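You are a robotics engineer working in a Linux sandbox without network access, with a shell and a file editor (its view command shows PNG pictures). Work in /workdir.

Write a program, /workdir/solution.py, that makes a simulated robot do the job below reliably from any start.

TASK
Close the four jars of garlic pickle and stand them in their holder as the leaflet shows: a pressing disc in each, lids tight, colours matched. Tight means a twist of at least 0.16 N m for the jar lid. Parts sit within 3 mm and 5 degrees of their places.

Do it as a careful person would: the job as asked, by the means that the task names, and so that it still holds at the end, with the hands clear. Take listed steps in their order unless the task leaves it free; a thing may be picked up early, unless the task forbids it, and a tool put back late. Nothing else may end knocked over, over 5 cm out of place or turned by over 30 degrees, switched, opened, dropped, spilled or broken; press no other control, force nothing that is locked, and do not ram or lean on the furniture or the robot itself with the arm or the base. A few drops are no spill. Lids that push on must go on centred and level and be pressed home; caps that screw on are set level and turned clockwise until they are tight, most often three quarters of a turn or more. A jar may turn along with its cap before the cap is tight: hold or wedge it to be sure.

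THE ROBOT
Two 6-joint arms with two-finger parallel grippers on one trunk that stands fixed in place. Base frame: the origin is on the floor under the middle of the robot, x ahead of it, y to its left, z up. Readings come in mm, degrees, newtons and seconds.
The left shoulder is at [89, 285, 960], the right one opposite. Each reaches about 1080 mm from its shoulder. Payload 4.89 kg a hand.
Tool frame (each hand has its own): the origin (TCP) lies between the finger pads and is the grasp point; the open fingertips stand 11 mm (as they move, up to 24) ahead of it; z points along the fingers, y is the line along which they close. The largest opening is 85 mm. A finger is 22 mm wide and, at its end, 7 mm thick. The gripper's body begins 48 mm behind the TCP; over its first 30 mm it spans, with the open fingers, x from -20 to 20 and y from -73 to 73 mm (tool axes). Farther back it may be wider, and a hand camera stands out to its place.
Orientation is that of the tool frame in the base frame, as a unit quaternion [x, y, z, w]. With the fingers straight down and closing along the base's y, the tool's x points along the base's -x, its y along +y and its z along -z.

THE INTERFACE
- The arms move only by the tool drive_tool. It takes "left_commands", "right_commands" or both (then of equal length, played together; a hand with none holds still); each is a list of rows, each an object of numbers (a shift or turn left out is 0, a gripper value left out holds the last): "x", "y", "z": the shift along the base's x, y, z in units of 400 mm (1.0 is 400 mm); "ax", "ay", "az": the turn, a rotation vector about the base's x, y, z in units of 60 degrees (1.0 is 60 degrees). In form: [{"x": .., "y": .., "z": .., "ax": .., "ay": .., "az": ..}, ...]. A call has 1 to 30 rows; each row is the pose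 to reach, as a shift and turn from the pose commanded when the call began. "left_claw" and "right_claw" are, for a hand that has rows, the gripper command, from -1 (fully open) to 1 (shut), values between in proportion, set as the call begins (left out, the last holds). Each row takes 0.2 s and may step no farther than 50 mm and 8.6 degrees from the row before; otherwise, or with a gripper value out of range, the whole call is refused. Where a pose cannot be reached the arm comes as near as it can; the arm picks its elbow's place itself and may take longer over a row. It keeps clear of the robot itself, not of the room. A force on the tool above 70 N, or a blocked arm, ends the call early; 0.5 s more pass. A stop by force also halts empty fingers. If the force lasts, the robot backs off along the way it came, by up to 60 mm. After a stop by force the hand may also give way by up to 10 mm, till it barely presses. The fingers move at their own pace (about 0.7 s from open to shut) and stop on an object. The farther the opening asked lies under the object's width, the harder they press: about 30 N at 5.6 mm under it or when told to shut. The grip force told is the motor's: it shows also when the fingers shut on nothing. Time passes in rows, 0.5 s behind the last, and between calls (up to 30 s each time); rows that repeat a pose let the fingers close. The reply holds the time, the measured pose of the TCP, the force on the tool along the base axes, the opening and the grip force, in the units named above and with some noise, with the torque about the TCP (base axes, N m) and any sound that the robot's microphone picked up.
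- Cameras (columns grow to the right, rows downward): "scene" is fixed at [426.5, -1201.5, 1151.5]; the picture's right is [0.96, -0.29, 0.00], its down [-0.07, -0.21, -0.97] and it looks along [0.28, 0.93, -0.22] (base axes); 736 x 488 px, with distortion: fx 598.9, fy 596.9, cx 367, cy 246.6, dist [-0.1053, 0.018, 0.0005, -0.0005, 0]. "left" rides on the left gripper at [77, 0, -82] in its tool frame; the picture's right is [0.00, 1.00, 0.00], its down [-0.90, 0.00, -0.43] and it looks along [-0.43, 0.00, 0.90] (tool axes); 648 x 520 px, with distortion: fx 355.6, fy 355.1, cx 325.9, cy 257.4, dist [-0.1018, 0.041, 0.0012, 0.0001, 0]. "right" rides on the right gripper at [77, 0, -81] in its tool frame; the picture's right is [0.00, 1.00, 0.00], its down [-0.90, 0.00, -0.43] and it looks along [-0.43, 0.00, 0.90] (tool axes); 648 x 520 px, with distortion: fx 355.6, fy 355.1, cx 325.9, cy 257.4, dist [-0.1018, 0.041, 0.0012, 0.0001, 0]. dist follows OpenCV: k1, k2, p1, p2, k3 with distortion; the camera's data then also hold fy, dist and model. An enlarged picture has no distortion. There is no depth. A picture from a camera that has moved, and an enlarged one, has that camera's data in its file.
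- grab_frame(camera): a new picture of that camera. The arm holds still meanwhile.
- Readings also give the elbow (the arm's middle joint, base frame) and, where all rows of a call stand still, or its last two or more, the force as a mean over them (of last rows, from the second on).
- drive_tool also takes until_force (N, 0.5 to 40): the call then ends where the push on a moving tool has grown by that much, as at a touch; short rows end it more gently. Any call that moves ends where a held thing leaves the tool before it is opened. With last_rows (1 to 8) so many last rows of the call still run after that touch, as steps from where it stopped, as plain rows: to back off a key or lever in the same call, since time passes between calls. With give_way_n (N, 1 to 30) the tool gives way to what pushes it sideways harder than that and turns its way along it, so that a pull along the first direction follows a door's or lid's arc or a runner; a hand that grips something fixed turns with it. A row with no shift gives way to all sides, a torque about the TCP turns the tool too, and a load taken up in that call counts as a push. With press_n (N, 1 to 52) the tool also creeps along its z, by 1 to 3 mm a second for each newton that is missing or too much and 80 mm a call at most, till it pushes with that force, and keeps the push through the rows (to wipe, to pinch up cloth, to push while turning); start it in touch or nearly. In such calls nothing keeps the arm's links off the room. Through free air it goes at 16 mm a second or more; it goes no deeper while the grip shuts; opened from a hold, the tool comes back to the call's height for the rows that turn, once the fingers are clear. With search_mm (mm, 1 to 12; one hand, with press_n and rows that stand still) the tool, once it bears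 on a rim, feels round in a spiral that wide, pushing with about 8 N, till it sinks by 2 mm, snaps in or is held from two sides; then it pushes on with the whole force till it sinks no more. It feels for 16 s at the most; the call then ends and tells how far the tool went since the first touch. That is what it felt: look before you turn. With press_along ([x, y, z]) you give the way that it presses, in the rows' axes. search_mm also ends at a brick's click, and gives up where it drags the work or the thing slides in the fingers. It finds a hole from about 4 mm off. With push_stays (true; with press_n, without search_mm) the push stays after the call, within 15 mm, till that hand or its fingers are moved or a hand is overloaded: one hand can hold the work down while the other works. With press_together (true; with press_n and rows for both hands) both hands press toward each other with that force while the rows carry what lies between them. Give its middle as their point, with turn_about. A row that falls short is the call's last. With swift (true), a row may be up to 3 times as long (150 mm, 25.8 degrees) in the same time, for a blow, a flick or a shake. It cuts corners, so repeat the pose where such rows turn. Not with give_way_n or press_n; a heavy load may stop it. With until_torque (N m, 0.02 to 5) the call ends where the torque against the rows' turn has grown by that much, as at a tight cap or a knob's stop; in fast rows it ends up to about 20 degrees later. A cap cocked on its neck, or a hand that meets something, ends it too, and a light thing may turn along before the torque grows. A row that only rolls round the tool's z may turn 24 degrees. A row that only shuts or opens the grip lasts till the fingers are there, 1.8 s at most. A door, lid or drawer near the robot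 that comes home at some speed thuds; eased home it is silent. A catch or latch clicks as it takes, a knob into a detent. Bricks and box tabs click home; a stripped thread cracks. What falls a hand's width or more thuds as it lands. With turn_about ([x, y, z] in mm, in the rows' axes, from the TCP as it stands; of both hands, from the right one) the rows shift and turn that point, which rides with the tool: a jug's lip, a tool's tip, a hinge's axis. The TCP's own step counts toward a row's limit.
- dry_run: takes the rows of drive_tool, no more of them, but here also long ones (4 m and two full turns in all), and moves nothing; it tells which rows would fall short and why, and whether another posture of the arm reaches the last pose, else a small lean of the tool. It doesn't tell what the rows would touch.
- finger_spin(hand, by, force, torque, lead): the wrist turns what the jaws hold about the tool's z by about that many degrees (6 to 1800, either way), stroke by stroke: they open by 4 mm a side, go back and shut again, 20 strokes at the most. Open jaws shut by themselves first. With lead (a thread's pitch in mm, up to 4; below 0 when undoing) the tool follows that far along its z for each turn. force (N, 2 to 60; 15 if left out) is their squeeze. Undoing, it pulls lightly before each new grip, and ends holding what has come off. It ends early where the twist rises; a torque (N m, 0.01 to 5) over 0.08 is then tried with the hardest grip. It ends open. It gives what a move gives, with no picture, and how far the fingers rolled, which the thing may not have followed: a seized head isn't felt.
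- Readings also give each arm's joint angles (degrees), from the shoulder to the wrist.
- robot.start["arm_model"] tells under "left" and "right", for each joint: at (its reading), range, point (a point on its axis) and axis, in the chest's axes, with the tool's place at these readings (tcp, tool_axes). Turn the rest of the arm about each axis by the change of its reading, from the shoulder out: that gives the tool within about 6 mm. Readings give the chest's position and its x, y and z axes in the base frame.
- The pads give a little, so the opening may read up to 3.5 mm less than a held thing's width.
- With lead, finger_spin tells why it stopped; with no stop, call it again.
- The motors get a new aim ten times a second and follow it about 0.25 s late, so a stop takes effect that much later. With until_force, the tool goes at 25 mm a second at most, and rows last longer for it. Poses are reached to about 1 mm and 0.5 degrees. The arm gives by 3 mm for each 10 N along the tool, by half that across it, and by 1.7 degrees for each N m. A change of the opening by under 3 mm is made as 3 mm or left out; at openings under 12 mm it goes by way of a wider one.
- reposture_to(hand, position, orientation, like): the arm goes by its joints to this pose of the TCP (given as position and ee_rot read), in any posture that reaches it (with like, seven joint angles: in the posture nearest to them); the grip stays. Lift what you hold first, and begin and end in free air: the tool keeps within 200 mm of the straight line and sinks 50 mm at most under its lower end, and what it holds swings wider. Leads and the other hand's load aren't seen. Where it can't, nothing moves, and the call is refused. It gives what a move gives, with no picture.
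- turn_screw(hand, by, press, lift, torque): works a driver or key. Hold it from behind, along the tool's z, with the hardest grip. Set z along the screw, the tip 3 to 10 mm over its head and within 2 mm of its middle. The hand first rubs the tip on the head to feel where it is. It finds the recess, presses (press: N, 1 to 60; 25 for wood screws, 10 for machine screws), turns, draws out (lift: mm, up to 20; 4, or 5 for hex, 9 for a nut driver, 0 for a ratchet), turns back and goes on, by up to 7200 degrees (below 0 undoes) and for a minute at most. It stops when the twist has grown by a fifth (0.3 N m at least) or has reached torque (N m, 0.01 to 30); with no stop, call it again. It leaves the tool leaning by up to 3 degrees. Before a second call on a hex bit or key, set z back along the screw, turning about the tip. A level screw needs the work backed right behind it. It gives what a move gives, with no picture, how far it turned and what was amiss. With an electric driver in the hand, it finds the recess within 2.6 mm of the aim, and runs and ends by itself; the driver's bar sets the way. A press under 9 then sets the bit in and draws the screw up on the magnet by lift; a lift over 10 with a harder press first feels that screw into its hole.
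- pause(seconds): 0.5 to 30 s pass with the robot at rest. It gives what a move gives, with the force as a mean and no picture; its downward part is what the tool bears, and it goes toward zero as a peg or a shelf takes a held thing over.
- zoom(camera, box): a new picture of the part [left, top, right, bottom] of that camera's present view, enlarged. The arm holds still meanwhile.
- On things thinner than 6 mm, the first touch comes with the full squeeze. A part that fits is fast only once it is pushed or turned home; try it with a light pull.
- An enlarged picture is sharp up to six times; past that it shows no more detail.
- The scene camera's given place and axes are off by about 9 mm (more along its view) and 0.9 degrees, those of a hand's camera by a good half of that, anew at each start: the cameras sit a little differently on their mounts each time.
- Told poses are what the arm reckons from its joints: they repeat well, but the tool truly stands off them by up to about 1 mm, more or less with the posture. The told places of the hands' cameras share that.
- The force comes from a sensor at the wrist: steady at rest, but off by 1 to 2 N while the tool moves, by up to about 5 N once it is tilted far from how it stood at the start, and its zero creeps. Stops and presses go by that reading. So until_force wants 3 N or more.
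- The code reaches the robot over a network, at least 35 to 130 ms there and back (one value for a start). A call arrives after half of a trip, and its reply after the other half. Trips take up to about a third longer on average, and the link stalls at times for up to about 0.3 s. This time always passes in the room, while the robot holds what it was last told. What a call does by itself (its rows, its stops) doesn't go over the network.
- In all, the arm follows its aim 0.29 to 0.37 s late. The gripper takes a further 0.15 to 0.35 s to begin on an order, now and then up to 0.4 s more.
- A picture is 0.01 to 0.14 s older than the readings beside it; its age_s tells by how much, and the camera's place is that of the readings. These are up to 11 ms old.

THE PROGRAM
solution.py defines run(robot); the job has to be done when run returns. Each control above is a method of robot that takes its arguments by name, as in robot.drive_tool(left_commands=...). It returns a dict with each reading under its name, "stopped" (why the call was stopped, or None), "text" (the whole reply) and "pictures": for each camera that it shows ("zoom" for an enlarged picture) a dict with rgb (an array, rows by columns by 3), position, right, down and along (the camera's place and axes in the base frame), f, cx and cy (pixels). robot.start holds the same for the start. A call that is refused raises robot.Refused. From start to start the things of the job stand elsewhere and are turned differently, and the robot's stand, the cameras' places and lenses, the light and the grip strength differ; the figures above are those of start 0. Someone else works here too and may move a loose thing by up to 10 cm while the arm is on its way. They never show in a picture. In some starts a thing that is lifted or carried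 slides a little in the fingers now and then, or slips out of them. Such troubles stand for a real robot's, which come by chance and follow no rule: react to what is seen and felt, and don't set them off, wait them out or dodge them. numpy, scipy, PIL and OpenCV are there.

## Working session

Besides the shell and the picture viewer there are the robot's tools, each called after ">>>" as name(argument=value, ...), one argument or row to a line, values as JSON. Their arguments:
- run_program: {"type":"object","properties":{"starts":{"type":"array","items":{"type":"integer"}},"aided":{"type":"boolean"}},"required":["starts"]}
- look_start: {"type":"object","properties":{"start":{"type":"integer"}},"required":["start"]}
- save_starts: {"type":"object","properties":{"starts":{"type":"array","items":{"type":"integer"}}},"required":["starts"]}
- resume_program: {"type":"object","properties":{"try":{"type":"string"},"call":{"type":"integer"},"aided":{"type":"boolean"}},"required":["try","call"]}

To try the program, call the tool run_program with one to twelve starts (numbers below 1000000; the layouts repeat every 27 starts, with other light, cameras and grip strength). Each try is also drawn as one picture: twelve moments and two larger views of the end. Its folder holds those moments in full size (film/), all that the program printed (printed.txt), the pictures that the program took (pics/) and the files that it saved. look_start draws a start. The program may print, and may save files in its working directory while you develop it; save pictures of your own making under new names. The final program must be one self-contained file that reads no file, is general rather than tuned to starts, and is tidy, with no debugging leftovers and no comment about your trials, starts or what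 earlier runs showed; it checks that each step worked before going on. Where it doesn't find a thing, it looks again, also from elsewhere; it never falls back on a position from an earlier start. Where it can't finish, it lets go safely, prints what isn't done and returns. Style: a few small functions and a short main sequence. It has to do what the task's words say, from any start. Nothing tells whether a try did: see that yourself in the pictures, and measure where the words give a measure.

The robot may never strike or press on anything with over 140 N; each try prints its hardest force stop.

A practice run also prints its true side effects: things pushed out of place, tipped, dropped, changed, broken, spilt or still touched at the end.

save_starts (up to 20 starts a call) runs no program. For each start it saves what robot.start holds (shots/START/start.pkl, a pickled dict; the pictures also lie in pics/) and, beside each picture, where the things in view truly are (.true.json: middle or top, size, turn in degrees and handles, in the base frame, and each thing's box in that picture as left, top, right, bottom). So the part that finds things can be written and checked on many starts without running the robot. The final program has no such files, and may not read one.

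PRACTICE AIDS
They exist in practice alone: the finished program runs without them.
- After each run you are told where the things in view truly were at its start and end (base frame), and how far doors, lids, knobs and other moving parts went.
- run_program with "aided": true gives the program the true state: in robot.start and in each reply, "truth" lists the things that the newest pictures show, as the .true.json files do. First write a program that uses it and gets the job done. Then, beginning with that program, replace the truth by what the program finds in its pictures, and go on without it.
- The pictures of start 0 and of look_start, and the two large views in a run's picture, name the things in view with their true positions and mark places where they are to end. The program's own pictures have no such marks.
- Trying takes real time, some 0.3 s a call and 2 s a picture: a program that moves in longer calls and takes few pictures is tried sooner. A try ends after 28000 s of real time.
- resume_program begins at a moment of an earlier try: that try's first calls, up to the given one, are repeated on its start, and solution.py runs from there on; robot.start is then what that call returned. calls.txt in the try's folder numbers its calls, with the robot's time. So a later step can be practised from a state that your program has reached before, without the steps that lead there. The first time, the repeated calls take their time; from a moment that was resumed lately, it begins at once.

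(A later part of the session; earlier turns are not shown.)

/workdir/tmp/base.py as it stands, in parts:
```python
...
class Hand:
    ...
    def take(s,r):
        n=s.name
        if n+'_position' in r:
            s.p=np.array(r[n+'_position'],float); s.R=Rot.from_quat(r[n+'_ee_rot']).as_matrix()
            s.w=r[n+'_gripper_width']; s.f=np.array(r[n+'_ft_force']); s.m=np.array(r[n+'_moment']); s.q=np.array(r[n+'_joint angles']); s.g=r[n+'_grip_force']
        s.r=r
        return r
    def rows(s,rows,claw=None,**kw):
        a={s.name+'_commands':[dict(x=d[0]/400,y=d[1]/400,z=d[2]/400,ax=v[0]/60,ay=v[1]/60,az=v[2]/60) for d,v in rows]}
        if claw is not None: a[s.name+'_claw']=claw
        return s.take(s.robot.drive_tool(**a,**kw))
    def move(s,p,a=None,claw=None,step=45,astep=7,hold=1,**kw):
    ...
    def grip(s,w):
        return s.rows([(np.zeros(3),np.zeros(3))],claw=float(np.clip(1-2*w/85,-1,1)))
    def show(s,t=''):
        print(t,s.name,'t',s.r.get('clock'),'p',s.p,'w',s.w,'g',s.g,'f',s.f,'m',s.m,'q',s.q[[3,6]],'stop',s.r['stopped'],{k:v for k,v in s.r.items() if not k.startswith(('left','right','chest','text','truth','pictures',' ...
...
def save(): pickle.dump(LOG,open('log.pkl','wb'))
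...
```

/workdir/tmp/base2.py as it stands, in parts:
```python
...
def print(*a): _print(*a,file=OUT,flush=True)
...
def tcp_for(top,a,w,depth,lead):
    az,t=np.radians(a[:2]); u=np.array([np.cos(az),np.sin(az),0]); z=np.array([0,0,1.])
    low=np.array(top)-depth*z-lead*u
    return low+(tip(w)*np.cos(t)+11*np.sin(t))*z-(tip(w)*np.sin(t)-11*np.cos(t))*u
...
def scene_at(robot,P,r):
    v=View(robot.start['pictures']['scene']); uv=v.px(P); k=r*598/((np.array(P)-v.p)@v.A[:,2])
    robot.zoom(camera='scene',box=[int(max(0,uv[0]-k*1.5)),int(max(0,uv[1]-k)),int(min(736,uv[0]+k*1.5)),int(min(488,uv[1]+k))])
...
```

View /workdir/tmp/m.png

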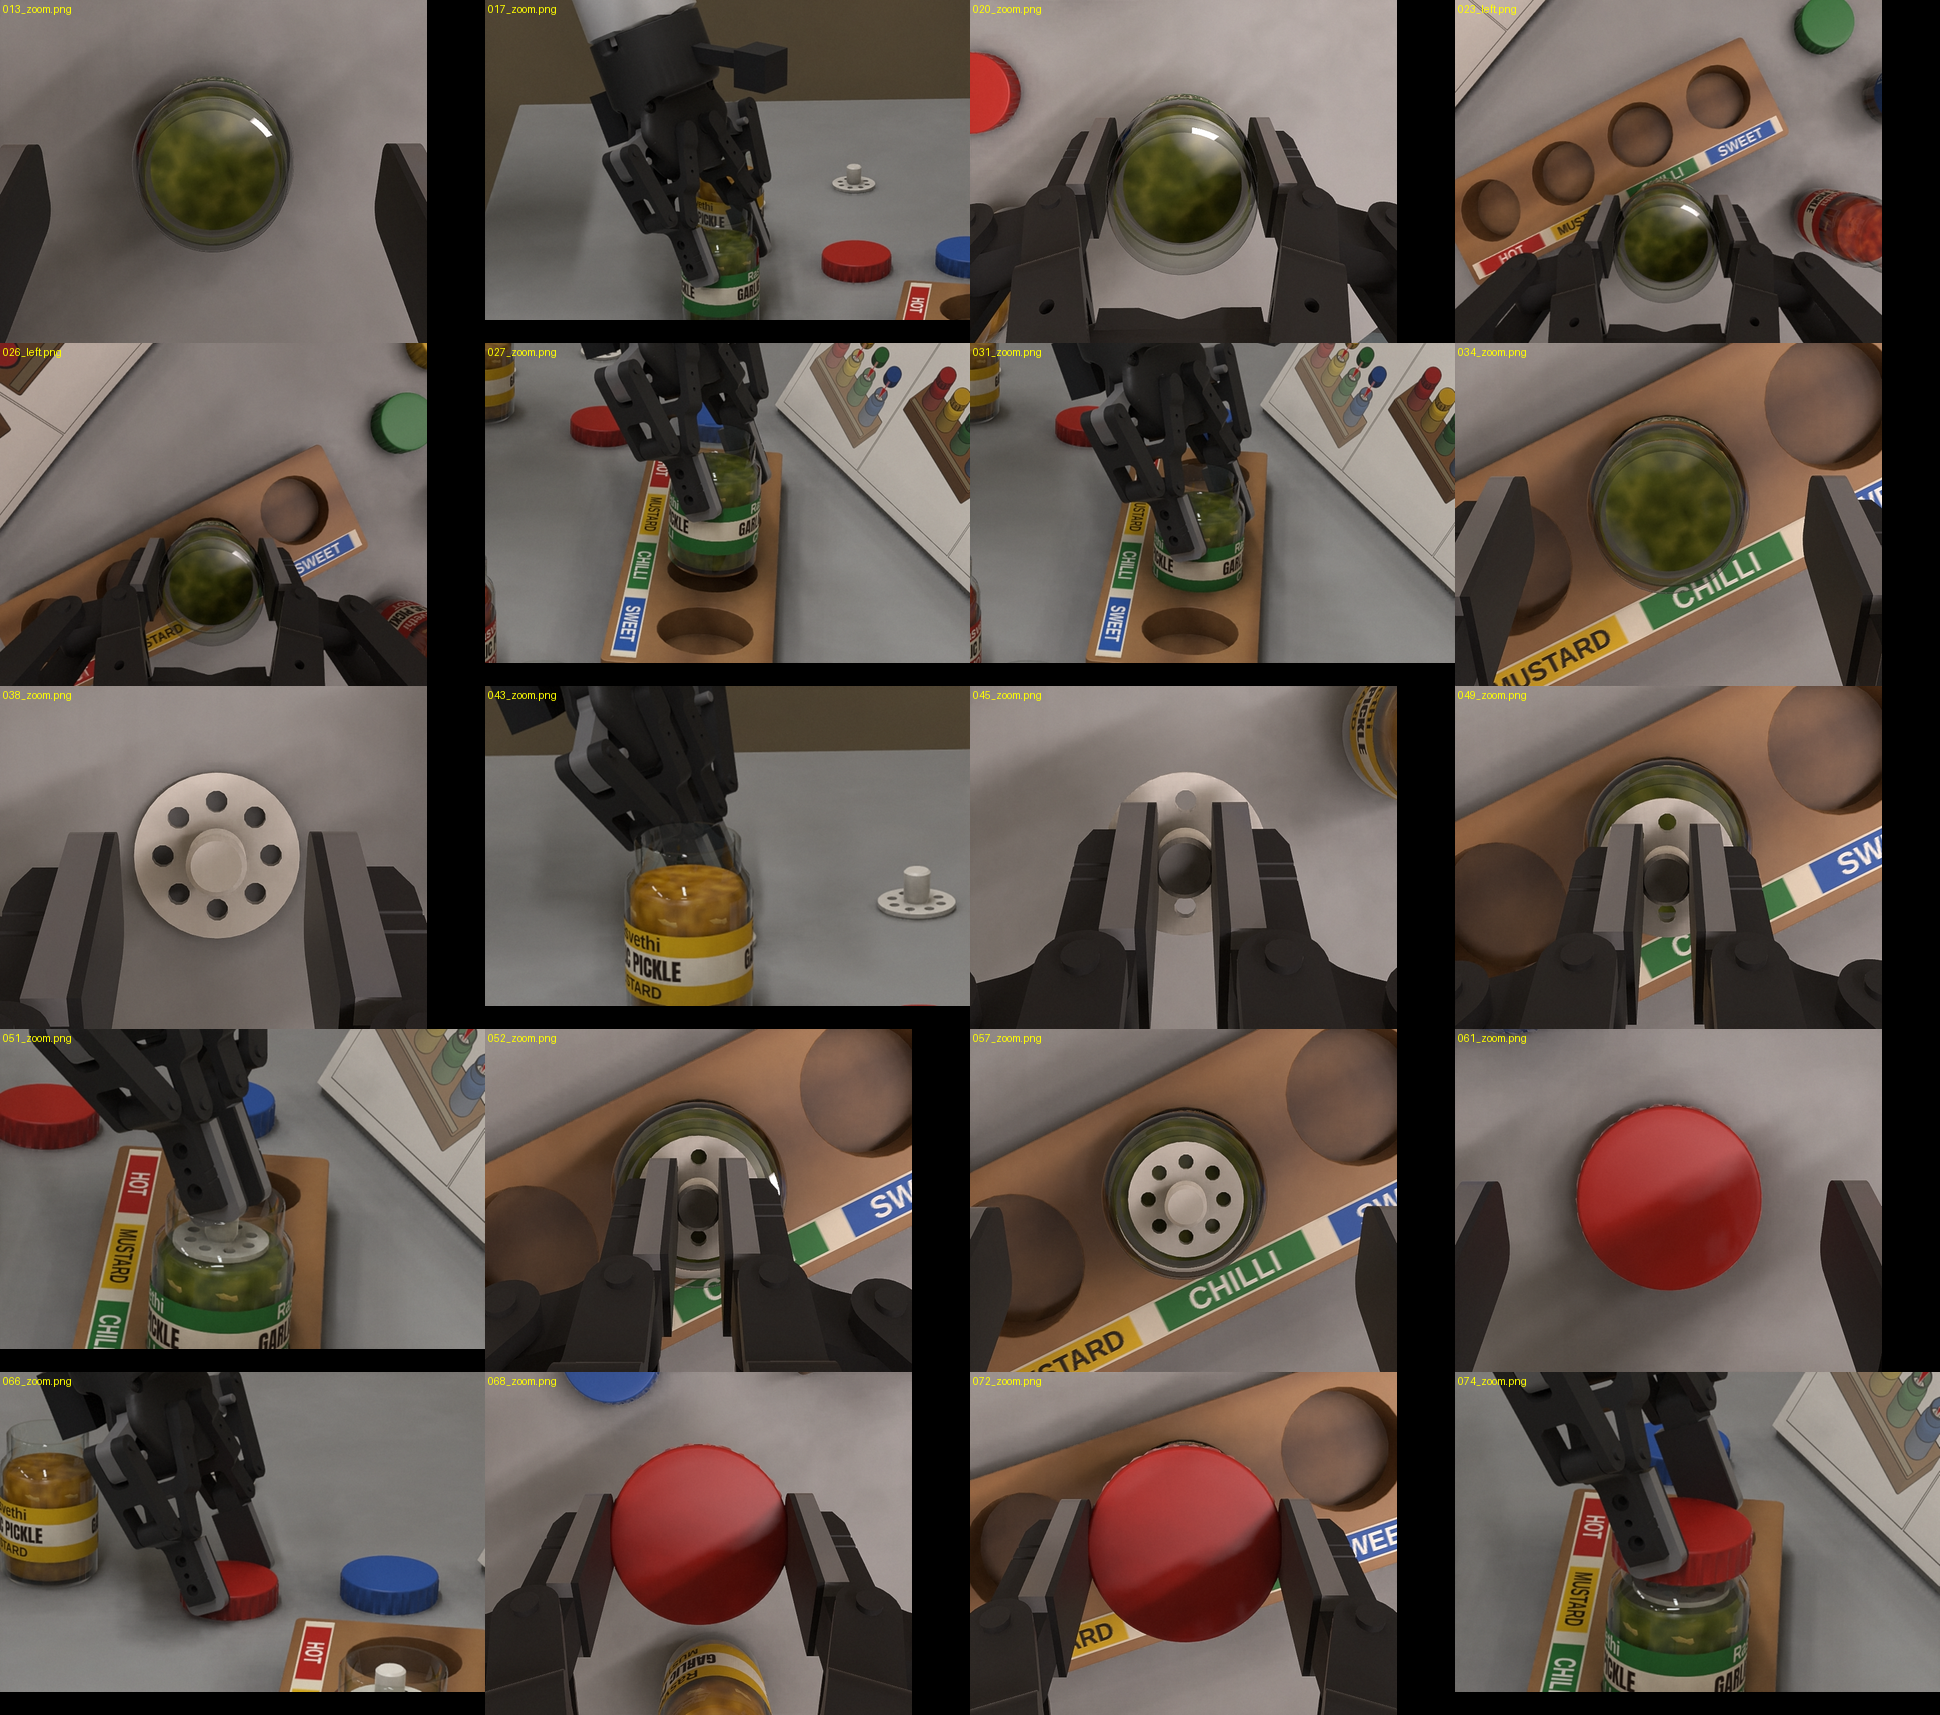

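```bash
cd /workdir; cat > tmp/e4.py <<'E'
def orbit(h,C,daz,step=5,hold=1,dz=0,**kw):
    n=int(np.ceil(abs(daz)/step)); rows=[]
    for k in list(range(1,n+1))+[n]*hold:
        t=daz*k/n; r=Rot.from_euler('z',t,degrees=True).as_matrix()
        rows.append((r@(h.p-C)+C-h.p+dz*k/n*Z,np.array([0,0,t])))
    r=h.rows(rows,**kw)
    x=h.R[:,1]; h.a[0]=np.degrees(np.arctan2(-x[1],-x[0]))-90; h.a[0]=(h.a[0]+180)%360-180
    return r
def run(robot):
  try:
    h=Hand(robot,'left',[-30,25,180]); 
    h.take(robot.pause(seconds=.5)); h.show('start')
    C=h.p-tcp_for([0,0,0],h.a,50,11.5,6); print(C)
    g0=h.p.copy(); tot=0
    for s in range(10):
        for k in range(2):
            a0=h.a[0]
            r=orbit(h,C,-24,hold=3,press_n=6,press_along=[0,0,-1],until_torque=.25); tot+=a0-h.a[0]
            h.show(f'{s} {tot:.0f}')
        if s in (0,4,9): scene_at(robot,C-20*Z,50); print([t for t in h.r['truth'] if np.hypot(*(np.array(t['centre'][:2])-C[:2]))<20])
        z=h.p[2]
        h.grip(59); h.move(np.r_[g0[:2],z],[-30,25,180]); h.show('back'); h.grip(0); h.show('grip')
    h.grip(62); h.move(h.p+50*Z)
  finally: save()
E
cat tmp/vis.py tmp/base.py tmp/base2.py tmp/e4.py > solution.py
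sed -i "s/v=View(robot.start\['pictures'\]\['scene'\])/v=View(SC(robot))/" tmp/base2.py
cat >> tmp/base2.py <<'E'
_sc={}
def SC(robot):
    if not _sc: _sc.update(robot.start['pictures']['scene'] if 'scene' in robot.start.get('pictures',{}) else robot.grab_frame(camera='scene')['pictures']['scene'])
    return _sc
E
cat tmp/vis.py tmp/base.py tmp/base2.py tmp/e4.py > solution.py
```

```text
(no output)
```

>>> resume_program(
  try="006_start1",
  call=60,
  aided=true,
)

```text
start 1: the program ran to its end; ended at 193 s after 57 calls; force stops 0; side effects: none; picture: runs/007_start1/film.png
truly, at the start (base frame, mm): wooden jar holder middle [907.0, 49.0, 752.0], turned -102.0 degrees; pickle jar middle [750.0, -73.0, 779.0], turned -113.0 degrees; pressing disc middle [792.0, -355.0, 749.0], turned -107.0 degrees; pickle jar middle [775.0, 326.0, 779.0], turned -64.0 degrees; pressing disc middle [788.0, 415.0, 749.0], turned -70.0 degrees; pickle jar middle [767.0, 191.0, 779.0], turned -98.0 degrees; pressing disc middle [957.0, -341.0, 749.0], turned -91.0 degrees; pickle jar middle [795.0, -200.0, 779.0], turned -81.0 degrees; pressing disc middle [880.0, 457.0, 749.0], turned -110.0 degrees; jar lid middle [867.0, 281.0, 747.0], turned -92.0 degrees; jar lid middle [928.0, -262.0, 747.0], turned -90.0 degrees; jar lid middle [889.0, -188.0, 747.0], turned -113.0 degrees; jar lid middle [951.0, 285.0, 747.0], turned -84.0 degrees
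truly, at the end (base frame, mm): wooden jar holder middle [909.0, 49.0, 752.0], turned -103.0 degrees; pickle jar middle [750.0, -73.0, 779.0], turned -113.0 degrees; pressing disc middle [792.0, -355.0, 749.0], turned -107.0 degrees; pickle jar middle [775.0, 326.0, 779.0], turned -64.0 degrees; pressing disc middle [909.0, 12.0, 815.0], turned -9.0 degrees; pickle jar middle [909.0, 11.0, 785.0], turned -28.0 degrees; pressing disc middle [957.0, -341.0, 749.0], turned -91.0 degrees; pickle jar middle [795.0, -200.0, 779.0], turned -81.0 degrees; pressing disc middle [880.0, 457.0, 749.0], turned -110.0 degrees; jar lid middle [909.0, 12.0, 823.0], turned 150.0 degrees; jar lid middle [928.0, -262.0, 747.0], turned -90.0 degrees; jar lid middle [889.0, -188.0, 747.0], turned -113.0 degrees; jar lid middle [951.0, 285.0, 747.0], turned -84.0 degrees; leaflet middle [1139.0, 134.0, 873.0], turned -79.0 degrees
```

```bash
cd /workdir; R=runs/007_start1; cut -c1-330 $R/out.txt | grep -v '^back' | sed 's/ left t//; s/stop None {}//'; ls $R/pics | grep png | tr '\n' ' '
```

```text
start 81.1 p [903.2  14.6 844. ] w 50.1 g 30.6 f [ 0.3  0.2 -0.2] m [-0.04  0.06 -0.03] q [ 52.1 167.3] 
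[907.36  12.2  832.03]
0 24 83.4 p [904.5  15.8 844.1] w 50.1 g 30.7 f [ 1.4 -0.3  6.5] m [-0.08 -0.01  0.01] q [ 48.7 142.5] 
0 48 85.7 p [906.8  16.8 843.7] w 50.1 g 31.4 f [ 0.8 -0.3  6.1] m [ 0.13  0.22 -0.03] q [ 37.5 115.8] 
[{'name': 'pressing disc', 'centre': [909.0, 11.0, 815.0], 'size': [35.0, 35.0, 18.0], 'yaw': -83.0, 'tilt': 0, 'foot_top_z': [806.0, 824.0]}, {'name': 'pickle jar', 'centre': [908.0, 11.0, 786.0], 'size': [52.0, 52.0, 79.0], 'yaw': -101.0, 'tilt': 0, 'foot_top_z': [746.0, 825.0]}, {'name': 'jar lid', 'centre': [908.0, 11.0, 825
grip 92.2 p [902.7  15.2 839.9] w 49.7 g 29.8 f [-0.2 -0.5  2.2] m [-0.01 -0.04 -0.02] q [ 52.2 167.2] 
1 72 94.5 p [904.5  16.9 839.6] w 49.7 g 30.0 f [ 0.  -0.5  5. ] m [ 0.13 -0.16  0.06] q [ 48.1 141.8] 
1 95 96.8 p [906.8  18.  839.2] w 49.7 g 30.4 f [ 1.7 -1.   5.3] m [ 0.11 -0.07  0.02] q [ 37.5 115.8] 
grip 102.7 p [902.6  14.4 836.2] w 49.7 g 30.2 f [ 0.2 -0.3 -0.5] m [-0.03  0.02 -0.02] q [ 51.8 167.2] 
2 120 105.0 p [904.5  16.2 835.8] w 49.7 g 30.3 f [-0.9  0.6  6.6] m [0.05 0.1  0.04] q [ 47.9 141.6] 
2 144 107.4 p [906.8  17.3 835.5] w 49.7 g 30.6 f [1.8 1.  6.4] m [0.13 0.03 0.03] q [ 36.6 115.3] 
grip 113.5 p [902.4  14.5 831.4] w 49.1 g 31.2 f [-0.3 -0.2 -0.6] m [-0.03 -0.03 -0.02] q [ 52.6 167.3] 
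3 168 115.8 p [904.3  16.2 831. ] w 49.1 g 30.8 f [-0.5  2.3  6.4] m [0.16 0.03 0.09] q [ 48.5 141.9] 
3 192 118.2 p [906.4  17.4 830.8] w 49.1 g 31.2 f [1.8 1.2 7.8] m [0.13 0.09 0.04] q [ 37.4 115.5] 
grip 124.1 p [902.1  14.6 826.3] w 50.1 g 30.9 f [ 0.1  0.5 -1.4] m [-0.12 -0.02 -0.06] q [ 52.9 167.4] 
4 216 127.6 p [904.4  15.9 826.4] w 50.1 g 30.2 f [0.7 0.  6. ] m [-0.06 -0.04  0.11] q [ 49. 142.] 
4 239 129.9 p [906.4  16.5 826.5] w 50.1 g 29.6 f [ 0.  -1.   7.7] m [0.08 0.14 0.12] q [ 37.3 115.9] 
[{'name': 'pressing disc', 'centre': [908.0, 8.0, 815.0], 'size': [35.0, 35.0, 18.0], 'yaw': -133.0, 'tilt': 0, 'foot_top_z': [806.0, 824.0]}, {'name': 'pickle jar', 'centre': [908.0, 9.0, 786.0], 'size': [52.0, 52.0, 79.0], 'yaw': -151.0, 'tilt': 0, 'foot_top_z': [746.0, 825.0]}, {'name': 'jar lid', 'centre': [908.0, 9.0, 823.0
grip 136.0 p [902.3  15.  822.4] w 51.6 g 30.8 f [-0.7 -0.7 -1.2] m [ 0.02 -0.12  0.01] q [ 52.5 167.1] 
5 264 138.3 p [904.6  16.8 822.2] w 51.6 g 30.8 f [-1.7  0.7  5.7] m [ 0.07 -0.12  0.1 ] q [ 49.  141.6] 
5 287 140.6 p [906.6  17.2 822. ] w 51.6 g 31.2 f [-1.  -0.5  5.3] m [ 0.01 -0.02  0.06] q [ 38.3 115.4] 
grip 146.7 p [902.6  14.5 818.9] w 51.6 g 30.5 f [-0.7 -0.3  2.3] m [-0.07 -0.08 -0.04] q [ 52.7 166.9] 
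6 311 149.1 p [904.1  16.1 818.9] w 51.6 g 30.4 f [ 1.8 -0.1  5.2] m [-0.01 -0.01  0.04] q [ 49.1 142. ] 
6 335 151.4 p [906.   17.2 818.7] w 51.6 g 30.5 f [-1.4 -1.   6.9] m [-0.08  0.13  0.08] q [ 38.  115.5] 
grip 157.3 p [903.5  14.7 816.1] w 52.0 g 30.5 f [-0.9 -0.6 -1.2] m [ 0.   -0.15  0.  ] q [ 52.2 167. ] 
7 360 159.6 p [905.2  15.2 815.8] w 52.0 g 30.5 f [-0.1 -1.5  7.4] m [-0.17  0.08  0.05] q [ 48.6 141.8] 
7 383 161.9 p [906.1  16.2 815.6] w 52.0 g 30.6 f [-1.7 -1.3  5.3] m [-0.11  0.15  0.03] q [ 38.  115.4] 
grip 167.9 p [903.1  15.3 811.8] w 51.6 g 30.5 f [-0.1 -0.1 -1. ] m [-0.04 -0.06 -0.05] q [ 52.3 166.9] 
8 408 170.6 p [904.9  17.3 811.5] w 51.6 g 30.3 f [-2.1  0.4  5.1] m [ 0.12 -0.17  0.07] q [ 48.8 141.8] 
8 432 172.9 p [907.3  16.9 811.7] w 51.6 g 30.2 f [-1.4 -0.9  6.4] m [-0.23  0.04  0.05] q [ 37.6 115.3] 
grip 178.9 p [903.2  15.2 807.6] w 51.6 g 30.7 f [-0.2  0.  -0.9] m [-0.05 -0.02 -0.04] q [ 52.5 167.1] 
9 456 181.2 p [904.9  16.5 807.3] w 51.6 g 31.0 f [-1.1 -0.9  7.2] m [ 0.16  0.17 -0.04] q [ 48.9 142. ] 
9 479 184.3 p [907.   16.8 807.5] w 51.6 g 31.0 f [ 0.5 -0.9  5.4] m [-0.07 -0.13  0.15] q [ 38.2 115.7] 
[{'name': 'pressing disc', 'centre': [908.0, 11.0, 815.0], 'size': [35.0, 35.0, 18.0], 'yaw': -10.0, 'tilt': 0, 'foot_top_z': [806.0, 824.0]}, {'name': 'pickle jar', 'centre': [909.0, 11.0, 786.0], 'size': [52.0, 52.0, 79.0], 'yaw': -29.0, 'tilt': 0, 'foot_top_z': [746.0, 825.0]}, {'name': 'jar lid', 'centre': [909.0, 10.0, 824.
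grip 190.6 p [902.7  15.2 803.4] w 52.0 g 31.2 f [-0.4  0.9 -0.4] m [-0.15 -0.02 -0.08] q [ 52.5 167.2] 
079_scene.png 080_zoom.png 107_zoom.png 139_zoom.png 
```

```bash
cd /workdir; cat >> tmp/base2.py <<'E'
def orbit(h,C,daz,step=5,hold=1,dz=0,**kw):
    n=int(np.ceil(abs(daz)/step)); rows=[]
    for k in list(range(1,n+1))+[n]*hold:
        t=daz*k/n; r=Rot.from_euler('z',t,degrees=True).as_matrix()
        rows.append((r@(h.p-C)+C-h.p+dz*k/n*Z,np.array([0,0,t])))
    R0=h.R
    r=h.rows(rows,**kw)
    h.a[0]+=Rot.from_matrix(h.R@R0.T).as_rotvec(degrees=True)[2]
    return r
def tr(h,C):
    T=h.robot.grab_frame(camera='scene')['truth']
    return [(t['name'][-3:],t['centre'],t['yaw'],t['tilt'],t['foot_top_z'][1]) for t in T if np.hypot(*(np.array(t['centre'][:2])-C[:2]))<45 and 'disc' not in t['name']]
def sh(h,t): print(t,h.p,'w',h.w,'f',h.f,'m',h.m,'az %.1f'%h.a[0],(h.r['stopped'] or '')[:90],{k:v for k,v in h.r.items() if not k.startswith(('left','right','chest','text','truth','pictures','clock','stopped'))} or '')
E
cat > tmp/e4.py <<'E'
def run(robot):
  try:
    h=Hand(robot,'left',[-30,25,180]); 
    h.take(robot.pause(seconds=.5)); sh(h,'start')
    C=h.p-tcp_for([0,0,0],h.a,50,11.5,6); print(C)
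    g0=h.p.copy(); tot=0
    for s in range(9):
        for k in range(2):
            a0=h.a[0]
            r=orbit(h,C,-24,hold=4,press_n=6 if s<6 else 25,press_along=[0,0,-1],until_torque=.35); tot+=a0-h.a[0]
            sh(h,f'{s} {tot:.0f}')
        print(tr(h,C))
        z=h.p[2]
        h.grip(59); sh(h,'open'); h.take(robot.pause(seconds=.5)); sh(h,'pause'); h.move(np.r_[g0[:2],z],[-30,25,180]); sh(h,'back');  h.move(np.r_[g0[:2],z]); h.grip(0); sh(h,'grip')
    h.grip(62); h.move(h.p+50*Z)
  finally: save()
E
cat tmp/vis.py tmp/base.py tmp/base2.py tmp/e4.py > solution.py
```

```text
(no output)
```

>>> resume_program(
  try="006_start1",
  call=60,
  aided=true,
)

```text
start 1: the program ran to its end; ended at 205 s after 75 calls; force stops 0; side effects: none; picture: runs/008_start1/film.png
truly, at the start (base frame, mm): wooden jar holder middle [907.0, 49.0, 752.0], turned -102.0 degrees; pickle jar middle [750.0, -73.0, 779.0], turned -113.0 degrees; pressing disc middle [792.0, -355.0, 749.0], turned -107.0 degrees; pickle jar middle [775.0, 326.0, 779.0], turned -64.0 degrees; pressing disc middle [788.0, 415.0, 749.0], turned -70.0 degrees; pickle jar middle [767.0, 191.0, 779.0], turned -98.0 degrees; pressing disc middle [957.0, -341.0, 749.0], turned -91.0 degrees; pickle jar middle [795.0, -200.0, 779.0], turned -81.0 degrees; pressing disc middle [880.0, 457.0, 749.0], turned -110.0 degrees; jar lid middle [867.0, 281.0, 747.0], turned -92.0 degrees; jar lid middle [928.0, -262.0, 747.0], turned -90.0 degrees; jar lid middle [889.0, -188.0, 747.0], turned -113.0 degrees; jar lid middle [951.0, 285.0, 747.0], turned -84.0 degrees
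truly, at the end (base frame, mm): wooden jar holder middle [910.0, 48.0, 752.0], turned -102.0 degrees; pickle jar middle [750.0, -73.0, 779.0], turned -113.0 degrees; pressing disc middle [792.0, -355.0, 749.0], turned -107.0 degrees; pickle jar middle [775.0, 326.0, 779.0], turned -64.0 degrees; pressing disc middle [911.0, 10.0, 815.0], turned -128.0 degrees; pickle jar middle [911.0, 11.0, 785.0], turned -147.0 degrees; pressing disc middle [957.0, -341.0, 749.0], turned -91.0 degrees; pickle jar middle [795.0, -200.0, 779.0], turned -81.0 degrees; pressing disc middle [880.0, 457.0, 749.0], turned -110.0 degrees; jar lid middle [911.0, 11.0, 822.0], turned -140.0 degrees; jar lid middle [928.0, -262.0, 747.0], turned -90.0 degrees; jar lid middle [889.0, -188.0, 747.0], turned -113.0 degrees; jar lid middle [951.0, 285.0, 747.0], turned -84.0 degrees; leaflet middle [1139.0, 134.0, 873.0], turned -79.0 degrees
```

```bash
cd /workdir; R=$(ls -d runs/* | tail -1); echo $R; cat $R/out.txt | awk 'NR<16 || !/^(open|pause|back)/'
```

```text
runs/008_start1
start [903.2  14.6 844. ] w 50.1 f [ 0.3  0.2 -0.2] m [-0.04  0.06 -0.03] az -30.0  
[907.36  12.2  832.03]
0 24 [904.5  15.8 844.1] w 50.1 f [ 1.2 -0.3  6.7] m [-0.06  0.    0.03] az -53.6  
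0 48 [906.7  16.7 843.7] w 50.1 f [ 0.6 -0.9  5.8] m [0.08 0.11 0.  ] az -77.9  
[('der', [907.0, 49.0, 752.0], -102.0, 0, 764.0), ('jar', [908.0, 11.0, 786.0], -102.0, 0, 825.0), ('lid', [908.0, 11.0, 825.0], -140.0, 1, 832.0)]
open [906.6  16.5 843.8] w 58.8 f [-0.1 -1.1 -0.6] m [ 0.1  -0.01  0.  ] az -77.9  
pause [906.7  16.5 843.8] w 58.8 f [ 0.  -1.5 -0.8] m [0.14 0.01 0.  ] az -77.9  
back [902.3  15.7 839.8] w 58.8 f [ 0.2 -0.2 -0.3] m [ 0.    0.01 -0.03] az -30.0  
grip [903.1  14.4 843.6] w 50.1 f [ 0.   0.  -0.5] m [-0.02  0.01 -0.04] az -30.0  
1 72 [904.8  16.5 843.1] w 50.1 f [-0.6  2.2  6.7] m [ 0.03  0.06 -0.02] az -54.0  
1 96 [907.   16.9 843.3] w 50.1 f [0.8 0.5 5.5] m [0.19 0.02 0.02] az -77.8  
[('der', [907.0, 49.0, 752.0], -102.0, 0, 764.0), ('jar', [909.0, 11.0, 786.0], -104.0, 0, 825.0), ('lid', [909.0, 11.0, 825.0], 172.0, 0, 832.0)]
open [906.9  16.9 843.4] w 58.8 f [ 0.2 -1.9 -0.4] m [ 0.22  0.04 -0.02] az -77.8  
pause [906.9  16.9 843.4] w 58.8 f [ 0.1 -1.6 -0.4] m [ 0.17  0.02 -0.02] az -77.8  
back [902.8  14.2 838.4] w 58.8 f [ 0.1  0.5 -0.5] m [-0.1   0.   -0.06] az -30.0  
grip [903.7  14.  843.5] w 49.7 f [ 0.1  0.3 -0.6] m [-0.1   0.01 -0.05] az -30.0  
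2 120 [905.1  15.8 843.4] w 49.7 f [1.2 0.  6.2] m [ 0.08 -0.17  0.06] az -53.9  
2 144 [906.9  16.7 843. ] w 49.7 f [ 1.9 -1.7  6.5] m [ 0.21 -0.13  0.05] az -77.8  
[('der', [907.0, 49.0, 752.0], -102.0, 0, 764.0), ('jar', [908.0, 11.0, 786.0], -106.0, 0, 825.0), ('lid', [908.0, 11.0, 824.0], 124.0, 0, 831.0)]
grip [903.3  15.1 842.5] w 49.1 f [ 0.  -0.7 -0.4] m [ 0.04  0.01 -0.03] az -30.0  
3 168 [904.9  16.6 842.1] w 49.1 f [-1.1  1.   5.3] m [-0.09 -0.23  0.01] az -54.0  
3 191 [907.6  17.1 842.1] w 49.1 f [0.1 1.6 4.9] m [-0.02 -0.21  0.06] az -77.9  
[('der', [907.0, 49.0, 752.0], -102.0, 0, 764.0), ('jar', [909.0, 11.0, 786.0], -109.0, 0, 825.0), ('lid', [909.0, 11.0, 824.0], 76.0, 1, 831.0)]
grip [903.3  14.4 842.2] w 50.1 f [ 0.6  0.  -1.2] m [-0.06  0.03 -0.06] az -30.0  
4 215 [905.2  16.  841.6] w 50.1 f [-0.4  1.4  6. ] m [-0.01  0.08  0.02] az -53.9  
4 239 [906.7  16.9 841.8] w 50.1 f [ 1.3 -0.1  5.7] m [ 0.06 -0.02  0.03] az -77.9  
[('der', [907.0, 49.0, 752.0], -102.0, 0, 764.0), ('jar', [908.0, 11.0, 786.0], -110.0, 1, 826.0), ('lid', [908.0, 11.0, 823.0], 28.0, 1, 830.0)]
grip [903.   14.4 841.2] w 49.7 f [-0.5  0.4 -0.5] m [-0.09 -0.06 -0.03] az -30.0  
5 263 [904.6  16.4 841. ] w 49.7 f [-1.1  0.5  4.6] m [ 0.02 -0.02  0.08] az -53.8  
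5 287 [906.7  17.2 840.8] w 49.7 f [0.2 1.7 5.6] m [ 0.05 -0.01  0.06] az -77.8  
[('der', [908.0, 49.0, 752.0], -102.0, 0, 764.0), ('jar', [909.0, 11.0, 786.0], -110.0, 0, 825.0), ('lid', [908.0, 11.0, 823.0], -19.0, 1, 830.0)]
grip [903.1  15.  840.7] w 50.1 f [-0.4 -0.3 -0.4] m [ 0.   -0.05 -0.02] az -30.0  
6 311 [904.9  16.7 839.6] w 50.1 f [-5.8  1.8 25.4] m [-0.15 -0.02  0.03] az -54.0  
6 335 [907.5  18.  839.5] w 50.1 f [-4.2  3.5 25.1] m [-0.16  0.    0.07] az -77.9  
[('der', [908.0, 49.0, 752.0], -102.0, 0, 764.0), ('jar', [909.0, 11.0, 785.0], -111.0, 0, 825.0), ('lid', [909.0, 11.0, 822.0], -67.0, 0, 829.0)]
grip [903.3  15.1 839.6] w 50.1 f [-0.6 -0.1 -1. ] m [-0.06 -0.11 -0.03] az -30.0  
7 359 [905.   17.3 838.9] w 50.1 f [-3.8  3.4 25.1] m [0.01 0.   0.13] az -53.7  
7 383 [908.3  17.7 834.5] w 49.7 f [-3.1  2.9 24.9] m [-0.07  0.08  0.02] az -77.7  
[('der', [908.0, 48.0, 752.0], -102.0, 0, 764.0), ('jar', [910.0, 12.0, 785.0], -114.0, 0, 825.0), ('lid', [910.0, 11.0, 821.0], -108.0, 0, 828.0)]
grip [902.8  14.6 834.5] w 49.7 f [-1.2  0.3 -0.5] m [-0.08 -0.18  0.01] az -30.0  
8 399 [904.7  16.8 833.7] w 49.7 f [-1.6 -0.2  2. ] m [-0.11  0.13 -0.07] az -45.9 stopped in row 4 (left hand): the torque grew by the amount asked; the commanded pose is n 
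8 416 [907.5  17.9 833.1] w 49.7 f [-2.2 -0.3  1.5] m [ 0.    0.03 -0.02] az -63.0 stopped in row 5 (left hand): the torque grew by the amount asked; the commanded pose is n 
[('der', [910.0, 48.0, 752.0], -102.0, 0, 764.0), ('jar', [911.0, 11.0, 786.0], -147.0, 0, 825.0), ('lid', [911.0, 11.0, 822.0], -140.0, 0, 828.0)]
grip [903.3  14.8 833.5] w 49.7 f [ 0.2  0.2 -0.8] m [-0.08  0.01 -0.04] az -30.0  
```

```bash
cd /workdir; sed -n '1,3p;112,120p' runs/008_start1/calls.txt; cat > tmp/e5.py <<'E'
def run(robot):
  try:
    h=Hand(robot,'left',[-30,25,180]); 
    h.take(robot.pause(seconds=1)); sh(h,'start')
    C=h.p-tcp_for([0,0,0],h.a,50,11.5,6); print(C)
    g0=h.p.copy(); tot=0
    for s,N in enumerate([12,12,18,6,22]):
        for k in range(5):
            a0=h.a[0]
            r=orbit(h,C,-10,step=2,hold=4,press_n=N,press_along=[0,0,-1]); tot+=a0-h.a[0]
            sh(h,f'{N} {tot:.0f}')
        print(tr(h,C))
        h.grip(59); h.move(g0+3*Z,[-30,25,180]); sh(h,'back');  h.move(g0-Z); h.grip(0);  h.take(robot.pause(seconds=1)); sh(h,'grip')
    h.grip(62); h.move(h.p+50*Z)
  finally: save()
E
cat tmp/vis.py tmp/base.py tmp/base2.py tmp/e5.py > solution.py
```

```text
1 2.1 s drive_tool
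2 5.6 s drive_tool
3 5.7 s grab_frame
112 166.5 s grab_frame
113 168.7 s drive_tool
114 169.8 s pause
115 172.1 s drive_tool
116 173.2 s drive_tool
117 175.3 s drive_tool
118 178.2 s drive_tool
119 181.5 s drive_tool
120 181.6 s grab_frame
```

>>> resume_program(
  try="008_start1",
  call=117,
  aided=true,
)

```text
start 1: the program ran to its end; ended at 289 s after 58 calls; force stops 0; side effects: none; picture: runs/009_start1/film.png
truly, at the start (base frame, mm): wooden jar holder middle [907.0, 49.0, 752.0], turned -102.0 degrees; pickle jar middle [750.0, -73.0, 779.0], turned -113.0 degrees; pressing disc middle [792.0, -355.0, 749.0], turned -107.0 degrees; pickle jar middle [775.0, 326.0, 779.0], turned -64.0 degrees; pressing disc middle [788.0, 415.0, 749.0], turned -70.0 degrees; pickle jar middle [767.0, 191.0, 779.0], turned -98.0 degrees; pressing disc middle [957.0, -341.0, 749.0], turned -91.0 degrees; pickle jar middle [795.0, -200.0, 779.0], turned -81.0 degrees; pressing disc middle [880.0, 457.0, 749.0], turned -110.0 degrees; jar lid middle [867.0, 281.0, 747.0], turned -92.0 degrees; jar lid middle [928.0, -262.0, 747.0], turned -90.0 degrees; jar lid middle [889.0, -188.0, 747.0], turned -113.0 degrees; jar lid middle [951.0, 285.0, 747.0], turned -84.0 degrees
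truly, at the end (base frame, mm): wooden jar holder middle [909.0, 47.0, 752.0], turned -102.0 degrees; pickle jar middle [750.0, -73.0, 779.0], turned -113.0 degrees; pressing disc middle [792.0, -355.0, 749.0], turned -107.0 degrees; pickle jar middle [775.0, 326.0, 779.0], turned -64.0 degrees; pressing disc middle [910.0, 11.0, 815.0], turned 62.0 degrees; pickle jar middle [910.0, 10.0, 785.0], turned 43.0 degrees; pressing disc middle [957.0, -341.0, 749.0], turned -91.0 degrees; pickle jar middle [795.0, -200.0, 779.0], turned -81.0 degrees; pressing disc middle [880.0, 457.0, 749.0], turned -110.0 degrees; jar lid middle [910.0, 10.0, 822.0], turned 49.0 degrees; jar lid middle [928.0, -262.0, 747.0], turned -90.0 degrees; jar lid middle [889.0, -188.0, 747.0], turned -113.0 degrees; jar lid middle [951.0, 285.0, 747.0], turned -84.0 degrees; leaflet middle [1139.0, 134.0, 873.0], turned -79.0 degrees
```

```bash
cd /workdir; R=$(ls -d runs/* | tail -1); echo $R; cat $R/out.txt
```

```text
runs/009_start1
start [903.3  15.1 839.5] w 50.1 f [-0.5 -0.2 -0.7] m [-0.02 -0.07 -0.01] az -30.0  
[907.46  12.7  827.53]
12 10 [904.1  15.7 839.2] w 50.1 f [-2.4  1.9 11.8] m [-0.2  -0.01  0.02] az -39.6  
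12 20 [904.6  16.7 839.3] w 50.1 f [-0.1  2.5 11.8] m [-0.13 -0.08  0.08] az -49.7  
12 30 [905.6  17.5 839.2] w 50.1 f [-0.2  2.3 11.2] m [-0.07 -0.03  0.07] az -59.7  
12 39 [906.5  17.4 839.3] w 50.1 f [-0.5  1.9 11. ] m [-0.12  0.09  0.11] az -69.4  
12 50 [907.9  17.9 839.1] w 50.1 f [-0.2  2.  11.8] m [-0.03  0.1   0.17] az -79.7  
[('der', [908.0, 48.0, 752.0], -102.0, 0, 764.0), ('jar', [909.0, 11.0, 786.0], -130.0, 0, 825.0), ('lid', [909.0, 11.0, 822.0], -117.0, 1, 829.0)]
back [902.2  13.8 834.5] w 58.8 f [-0.7  0.1 -1.3] m [-0.08 -0.14 -0.02] az -30.0  
grip [903.   15.1 838.4] w 50.1 f [-0.7 -0.2 -1.2] m [-0.06 -0.12 -0.02] az -30.0  
12 60 [903.8  16.6 838.5] w 50.1 f [-3.5  2.7 11.6] m [ 0.11 -0.13  0.11] az -40.0  
12 70 [905.   17.1 838.2] w 50.1 f [-2.7  2.1 12.9] m [ 0.06 -0.15  0.09] az -50.1  
12 79 [905.7  17.2 838.1] w 50.1 f [ 0.5 -0.1 11.9] m [-0.11  0.02  0.04] az -59.8  
12 90 [907.   17.8 838.2] w 50.1 f [-0.9  2.3 12. ] m [ 0.01 -0.12  0.12] az -70.1  
12 100 [908.4  18.1 838.2] w 50.1 f [ 1.8  1.5 12.2] m [ 0.04 -0.11  0.09] az -80.1  
[('der', [908.0, 48.0, 752.0], -102.0, 0, 764.0), ('jar', [910.0, 11.0, 785.0], 180.0, 0, 825.0), ('lid', [910.0, 11.0, 822.0], -167.0, 0, 828.0)]
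back [901.8  13.8 835.1] w 58.8 f [-0.2  0.1 -1. ] m [-0.07 -0.06 -0.03] az -30.0  
grip [902.8  15.7 838.5] w 49.7 f [ 0.4 -0.7  1. ] m [-0.04 -0.1  -0.06] az -30.0  
18 110 [903.8  16.5 838.1] w 49.7 f [-5.8  3.6 20.3] m [-0.1  -0.19 -0.02] az -39.9  
18 119 [904.9  17.3 838.1] w 49.7 f [-3.4  2.6 18.3] m [-0.17 -0.05  0.11] az -49.7  
18 129 [906.5  17.9 837.8] w 49.7 f [-1.5  1.1 18.3] m [-0.06 -0.11  0.15] az -59.8  
18 140 [907.2  18.5 837.5] w 49.7 f [-1.1  1.1 17.8] m [-0.08 -0.11  0.15] az -69.8  
18 149 [909.   19.2 837.6] w 49.7 f [-0.9  2.1 18.2] m [-0.09 -0.06  0.14] az -79.7  
[('der', [909.0, 48.0, 752.0], -102.0, 0, 764.0), ('jar', [910.0, 11.0, 785.0], 138.0, 0, 825.0), ('lid', [910.0, 11.0, 821.0], 144.0, 0, 828.0)]
back [902.1  13.6 832.5] w 58.8 f [-0.8 -0.1 -0.6] m [-0.03 -0.11  0.  ] az -30.0  
grip [902.9  15.  838. ] w 49.7 f [-0.6  0.3  0.1] m [-0.06 -0.04 -0.02] az -30.0  
6 159 [903.8  15.7 838. ] w 49.7 f [-0.7  1.1  5.8] m [-0.1   0.04  0.08] az -39.8  
6 169 [904.4  16.4 837.9] w 49.7 f [0.1 0.9 6.1] m [-0.07 -0.09  0.07] az -49.9  
6 179 [905.7  17.3 837.9] w 49.7 f [0.4 1.7 7.5] m [ 0.06 -0.06  0.13] az -59.8  
6 189 [906.7  17.7 837.8] w 49.7 f [1.4 2.5 6.7] m [-0.06  0.07  0.05] az -69.8  
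6 199 [907.1  17.3 837.9] w 49.7 f [1.1 1.8 7. ] m [0.14 0.05 0.08] az -79.8  
[('der', [909.0, 47.0, 752.0], -102.0, 0, 764.0), ('jar', [909.0, 9.0, 786.0], 88.0, 1, 826.0), ('lid', [909.0, 9.0, 822.0], 94.0, 1, 829.0)]
back [903.   14.9 839. ] w 59.5 f [ 0.1 -0.2 -1.1] m [-0.02 -0.02 -0.02] az -30.0  
grip [902.8  14.9 838.1] w 50.1 f [ 0.   0.5 -0.3] m [-0.11  0.02 -0.07] az -30.0  
22 209 [903.7  15.7 837.2] w 50.1 f [-4.3  2.8 21.6] m [-0.25 -0.04  0.07] az -39.9  
22 219 [904.7  16.6 835.9] w 49.7 f [-2.4  0.8 22.5] m [-0.15 -0.08  0.16] az -49.9  
22 229 [906.3  17.2 835.8] w 49.7 f [-2.9  1.6 22.3] m [-0.23 -0.12  0.13] az -59.7  
22 239 [907.2  17.4 835.6] w 49.7 f [-1.4  1.1 22.2] m [-0.08  0.1   0.1 ] az -69.8  
22 249 [908.2  17.5 835.3] w 49.7 f [ 0.6 -0.4 21.4] m [ 0.01 -0.11  0.13] az -79.9  
[('der', [909.0, 47.0, 752.0], -102.0, 0, 764.0), ('jar', [910.0, 10.0, 785.0], 43.0, 0, 825.0), ('lid', [910.0, 10.0, 821.0], 49.0, 0, 828.0)]
back [901.3  14.4 827.8] w 59.5 f [-0.1  0.2 -0.6] m [-0.07 -0.03 -0.04] az -30.0  
grip [903.   15.3 839. ] w 49.7 f [ 0.  -0.3 -0.9] m [-0.05 -0.01 -0.04] az -30.0  
```

```bash
cd /workdir; cat > tmp/e6.py <<'E'
def run(robot):
  try:
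    h=Hand(robot,'left',[-30,25,180]); 
    h.take(robot.pause(seconds=1)); sh(h,'start')
    C=h.p-tcp_for([0,0,0],h.a,50,11.5,6); print(C); tot=0
    h.grip(59); h.move(h.p+25*Z); h.grip(32); 
    for s,(N,d) in enumerate([(40,-8),(40,-8),(50,-8),(40,8)]):
        a=[-30 if d<0 else -75,25,180]
        g=tcp_for(C,a,32,0,0)
        h.move(g+12*Z,a); h.move(g+5*Z); h.take(robot.pause(seconds=1)); sh(h,'free'); m0=h.m.copy()
        h.move(g-5*Z,step=2,until_force=4); sh(h,'touch'); h.a=np.array(a,float)
        for k in range(6):
            a0=h.a[0]
            r=orbit(h,C,d,step=1.5,hold=5,press_n=N,press_along=[0,0,-1]); tot+=a0-h.a[0]
            T=tr(h,C)
            sh(h,f'{N} {tot:.0f} T {h.m[2]-m0[2]+np.cross((h.p-C)/1000,h.f)[2]:.2f} jar {T[-2][2]} lid {T[-1][2]} rel {(T[-1][2]-T[-2][2]+180)%360-180}')
        print(T)
        if s==0: scene_at(robot,C,50)
        h.move(h.p+20*Z); sh(h,'up')
    h.grip(62); h.move(h.p+50*Z)
  finally: save()
E
cat tmp/vis.py tmp/base.py tmp/base2.py tmp/e6.py > solution.py
```

```text
(no output)
```

>>> resume_program(
  try="008_start1",
  call=117,
  aided=true,
)

```text
start 1: the program crashed; ended at 212 s after 25 calls; force stops 0; side effects: pickle lid red is still touched; picture: runs/010_start1/film.png
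truly, at the start (base frame, mm): wooden jar holder middle [907.0, 49.0, 752.0], turned -102.0 degrees; pickle jar middle [750.0, -73.0, 779.0], turned -113.0 degrees; pressing disc middle [792.0, -355.0, 749.0], turned -107.0 degrees; pickle jar middle [775.0, 326.0, 779.0], turned -64.0 degrees; pressing disc middle [788.0, 415.0, 749.0], turned -70.0 degrees; pickle jar middle [767.0, 191.0, 779.0], turned -98.0 degrees; pressing disc middle [957.0, -341.0, 749.0], turned -91.0 degrees; pickle jar middle [795.0, -200.0, 779.0], turned -81.0 degrees; pressing disc middle [880.0, 457.0, 749.0], turned -110.0 degrees; jar lid middle [867.0, 281.0, 747.0], turned -92.0 degrees; jar lid middle [928.0, -262.0, 747.0], turned -90.0 degrees; jar lid middle [889.0, -188.0, 747.0], turned -113.0 degrees; jar lid middle [951.0, 285.0, 747.0], turned -84.0 degrees
truly, at the end (base frame, mm): wooden jar holder middle [908.0, 49.0, 752.0], turned -102.0 degrees; pickle jar middle [750.0, -73.0, 779.0], turned -113.0 degrees; pressing disc middle [792.0, -355.0, 749.0], turned -107.0 degrees; pickle jar middle [775.0, 326.0, 779.0], turned -64.0 degrees; pressing disc middle [910.0, 12.0, 815.0], turned -96.0 degrees; pickle jar middle [909.0, 12.0, 786.0], turned -115.0 degrees; pressing disc middle [957.0, -341.0, 749.0], turned -91.0 degrees; pickle jar middle [795.0, -200.0, 779.0], turned -81.0 degrees; pressing disc middle [880.0, 457.0, 749.0], turned -110.0 degrees; jar lid middle [909.0, 12.0, 822.0], turned -98.0 degrees; jar lid middle [928.0, -262.0, 747.0], turned -90.0 degrees; jar lid middle [889.0, -188.0, 747.0], turned -113.0 degrees; jar lid middle [951.0, 285.0, 747.0], turned -84.0 degrees; leaflet middle [1139.0, 134.0, 873.0], turned -79.0 degrees
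Traceback (most recent call last):
  File "solution.py", line 171, in run
    h.move(g+12*Z,a); h.move(g+5*Z); h.take(robot.pause(seconds=1)); sh(h,'free'); m0=h.m.copy()
                      ~~~~~~^^^^^^^
  File "solution.py", line 78, in move
    r=s.rows(rows,claw,**kw)
  File "solution.py", line 67, in rows
    return s.take(s.robot.drive_tool(**a,**kw))
                  ~~~~~~~~~~~~~~~~~~^^^^^^^^^^
Refused: row 1 steps farther than a row can; nothing moved
```

```bash
cd /workdir; R=$(ls -d runs/* | tail -1); echo $R; cat $R/out.txt
```

```text
runs/010_start1
start [903.3  15.1 839.5] w 50.1 f [-0.5 -0.2 -0.7] m [-0.02 -0.07 -0.01] az -30.0  
[907.46  12.7  827.53]
free [907.4  12.8 858.9] w 32.0 f [-0.4  0.2 -0.2] m [-0.08 -0.07 -0.03] az -30.0  
touch [907.3  11.6 854.1] w 32.0 f [-0.5  0.1  0.4] m [-0.06 -0.05  0.  ] az -30.0 stopped in row 6 (left hand): the force on the tool changed by as much as was asked; the c 
40 8 T 0.06 jar -111.0 lid -74.0 rel 37.0 [908.3  10.7 851.3] w 38.4 f [-4.9 -0.2 41.3] m [-0.14  0.12  0.04] az -38.0  
40 16 T 0.11 jar -112.0 lid -82.0 rel 30.0 [908.1  10.8 851.5] w 36.4 f [-3.3 -1.4 37.5] m [-0.1   0.19  0.09] az -46.0  
40 24 T -0.06 jar -112.0 lid -87.0 rel 25.0 [908.4  10.2 850.2] w 39.3 f [-0.2 -3.3 35.9] m [-0.03 -0.03 -0.09] az -54.0  
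40 32 T 0.05 jar -113.0 lid -93.0 rel 20.0 [907.8  10.2 851. ] w 34.8 f [-0.6 -3.7 39.5] m [0.05 0.13 0.02] az -61.9  
40 40 T 0.11 jar -114.0 lid -97.0 rel 17.0 [907.7  10.1 850.8] w 34.8 f [-1.5 -4.9 39.3] m [-0.02  0.1   0.09] az -69.9  
40 48 T 0.10 jar -115.0 lid -98.0 rel 17.0 [907.2   9.6 850.1] w 35.6 f [-1.8 -4.8 39. ] m [-0.03 -0.03  0.07] az -77.8  
[('der', [908.0, 49.0, 752.0], -102.0, 0, 764.0), ('jar', [909.0, 12.0, 785.0], -115.0, 0, 825.0), ('lid', [909.0, 12.0, 821.0], -98.0, 0, 828.0)]
up [906.5  10.5 852.2] w 31.2 f [ 1.3 -4.7 13.4] m [ 0.16 -0.14 -0.03] az -77.8  
```

```bash
cd /workdir; cat > tmp/e7.py <<'E'
def run(robot):
  try:
    h=Hand(robot,'left',[-30,25,180]); 
    h.take(robot.pause(seconds=1)); sh(h,'start')
    C=h.p-tcp_for([0,0,0],h.a,50,11.5,6); print(C); tot=0; g0=h.p.copy()
    for w in (44,40,36,30,20,5):
        h.grip(w); h.take(robot.pause(seconds=.5)); print(w,h.w,h.g)
    for s,(N,d) in enumerate([(35,-7),(35,-7),(35,7)]):
        h.take(robot.pause(seconds=1)); sh(h,'free'); m0=h.m.copy()
        for k in range(7):
            a0=h.a[0]
            r=orbit(h,C,d,step=1,hold=2,press_n=N,press_along=[0,0,-1]); tot+=a0-h.a[0]
            T=tr(h,C)
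            sh(h,f'{N} {tot:.0f} g {h.g} T {h.m[2]-m0[2]+np.cross((h.p-C)/1000,h.f)[2]:.2f} jar {T[-2][2]} lid {T[-1][2]} rel {(T[-1][2]-T[-2][2]+180)%360-180}')
        print(T)
        if s==0: scene_at(robot,C,50)
        h.take(robot.pause(seconds=1)); sh(h,'paused')
        h.move(h.p+N*.5*Z,step=5); sh(h,'relief')
        h.grip(59); sh(h,'open')
        a=[-30 if s==0 else -78,25,180]
        h.move(h.p+5*Z); sh(h,'up'); g=tcp_for(C,a,50,11.5,6); h.move(g,a); h.move(g); h.grip(30); sh(h,'grip')
    h.grip(62); h.move(h.p+50*Z)
  finally: save()
E
cat tmp/vis.py tmp/base.py tmp/base2.py tmp/e7.py > solution.py
```

```text
(no output)
```

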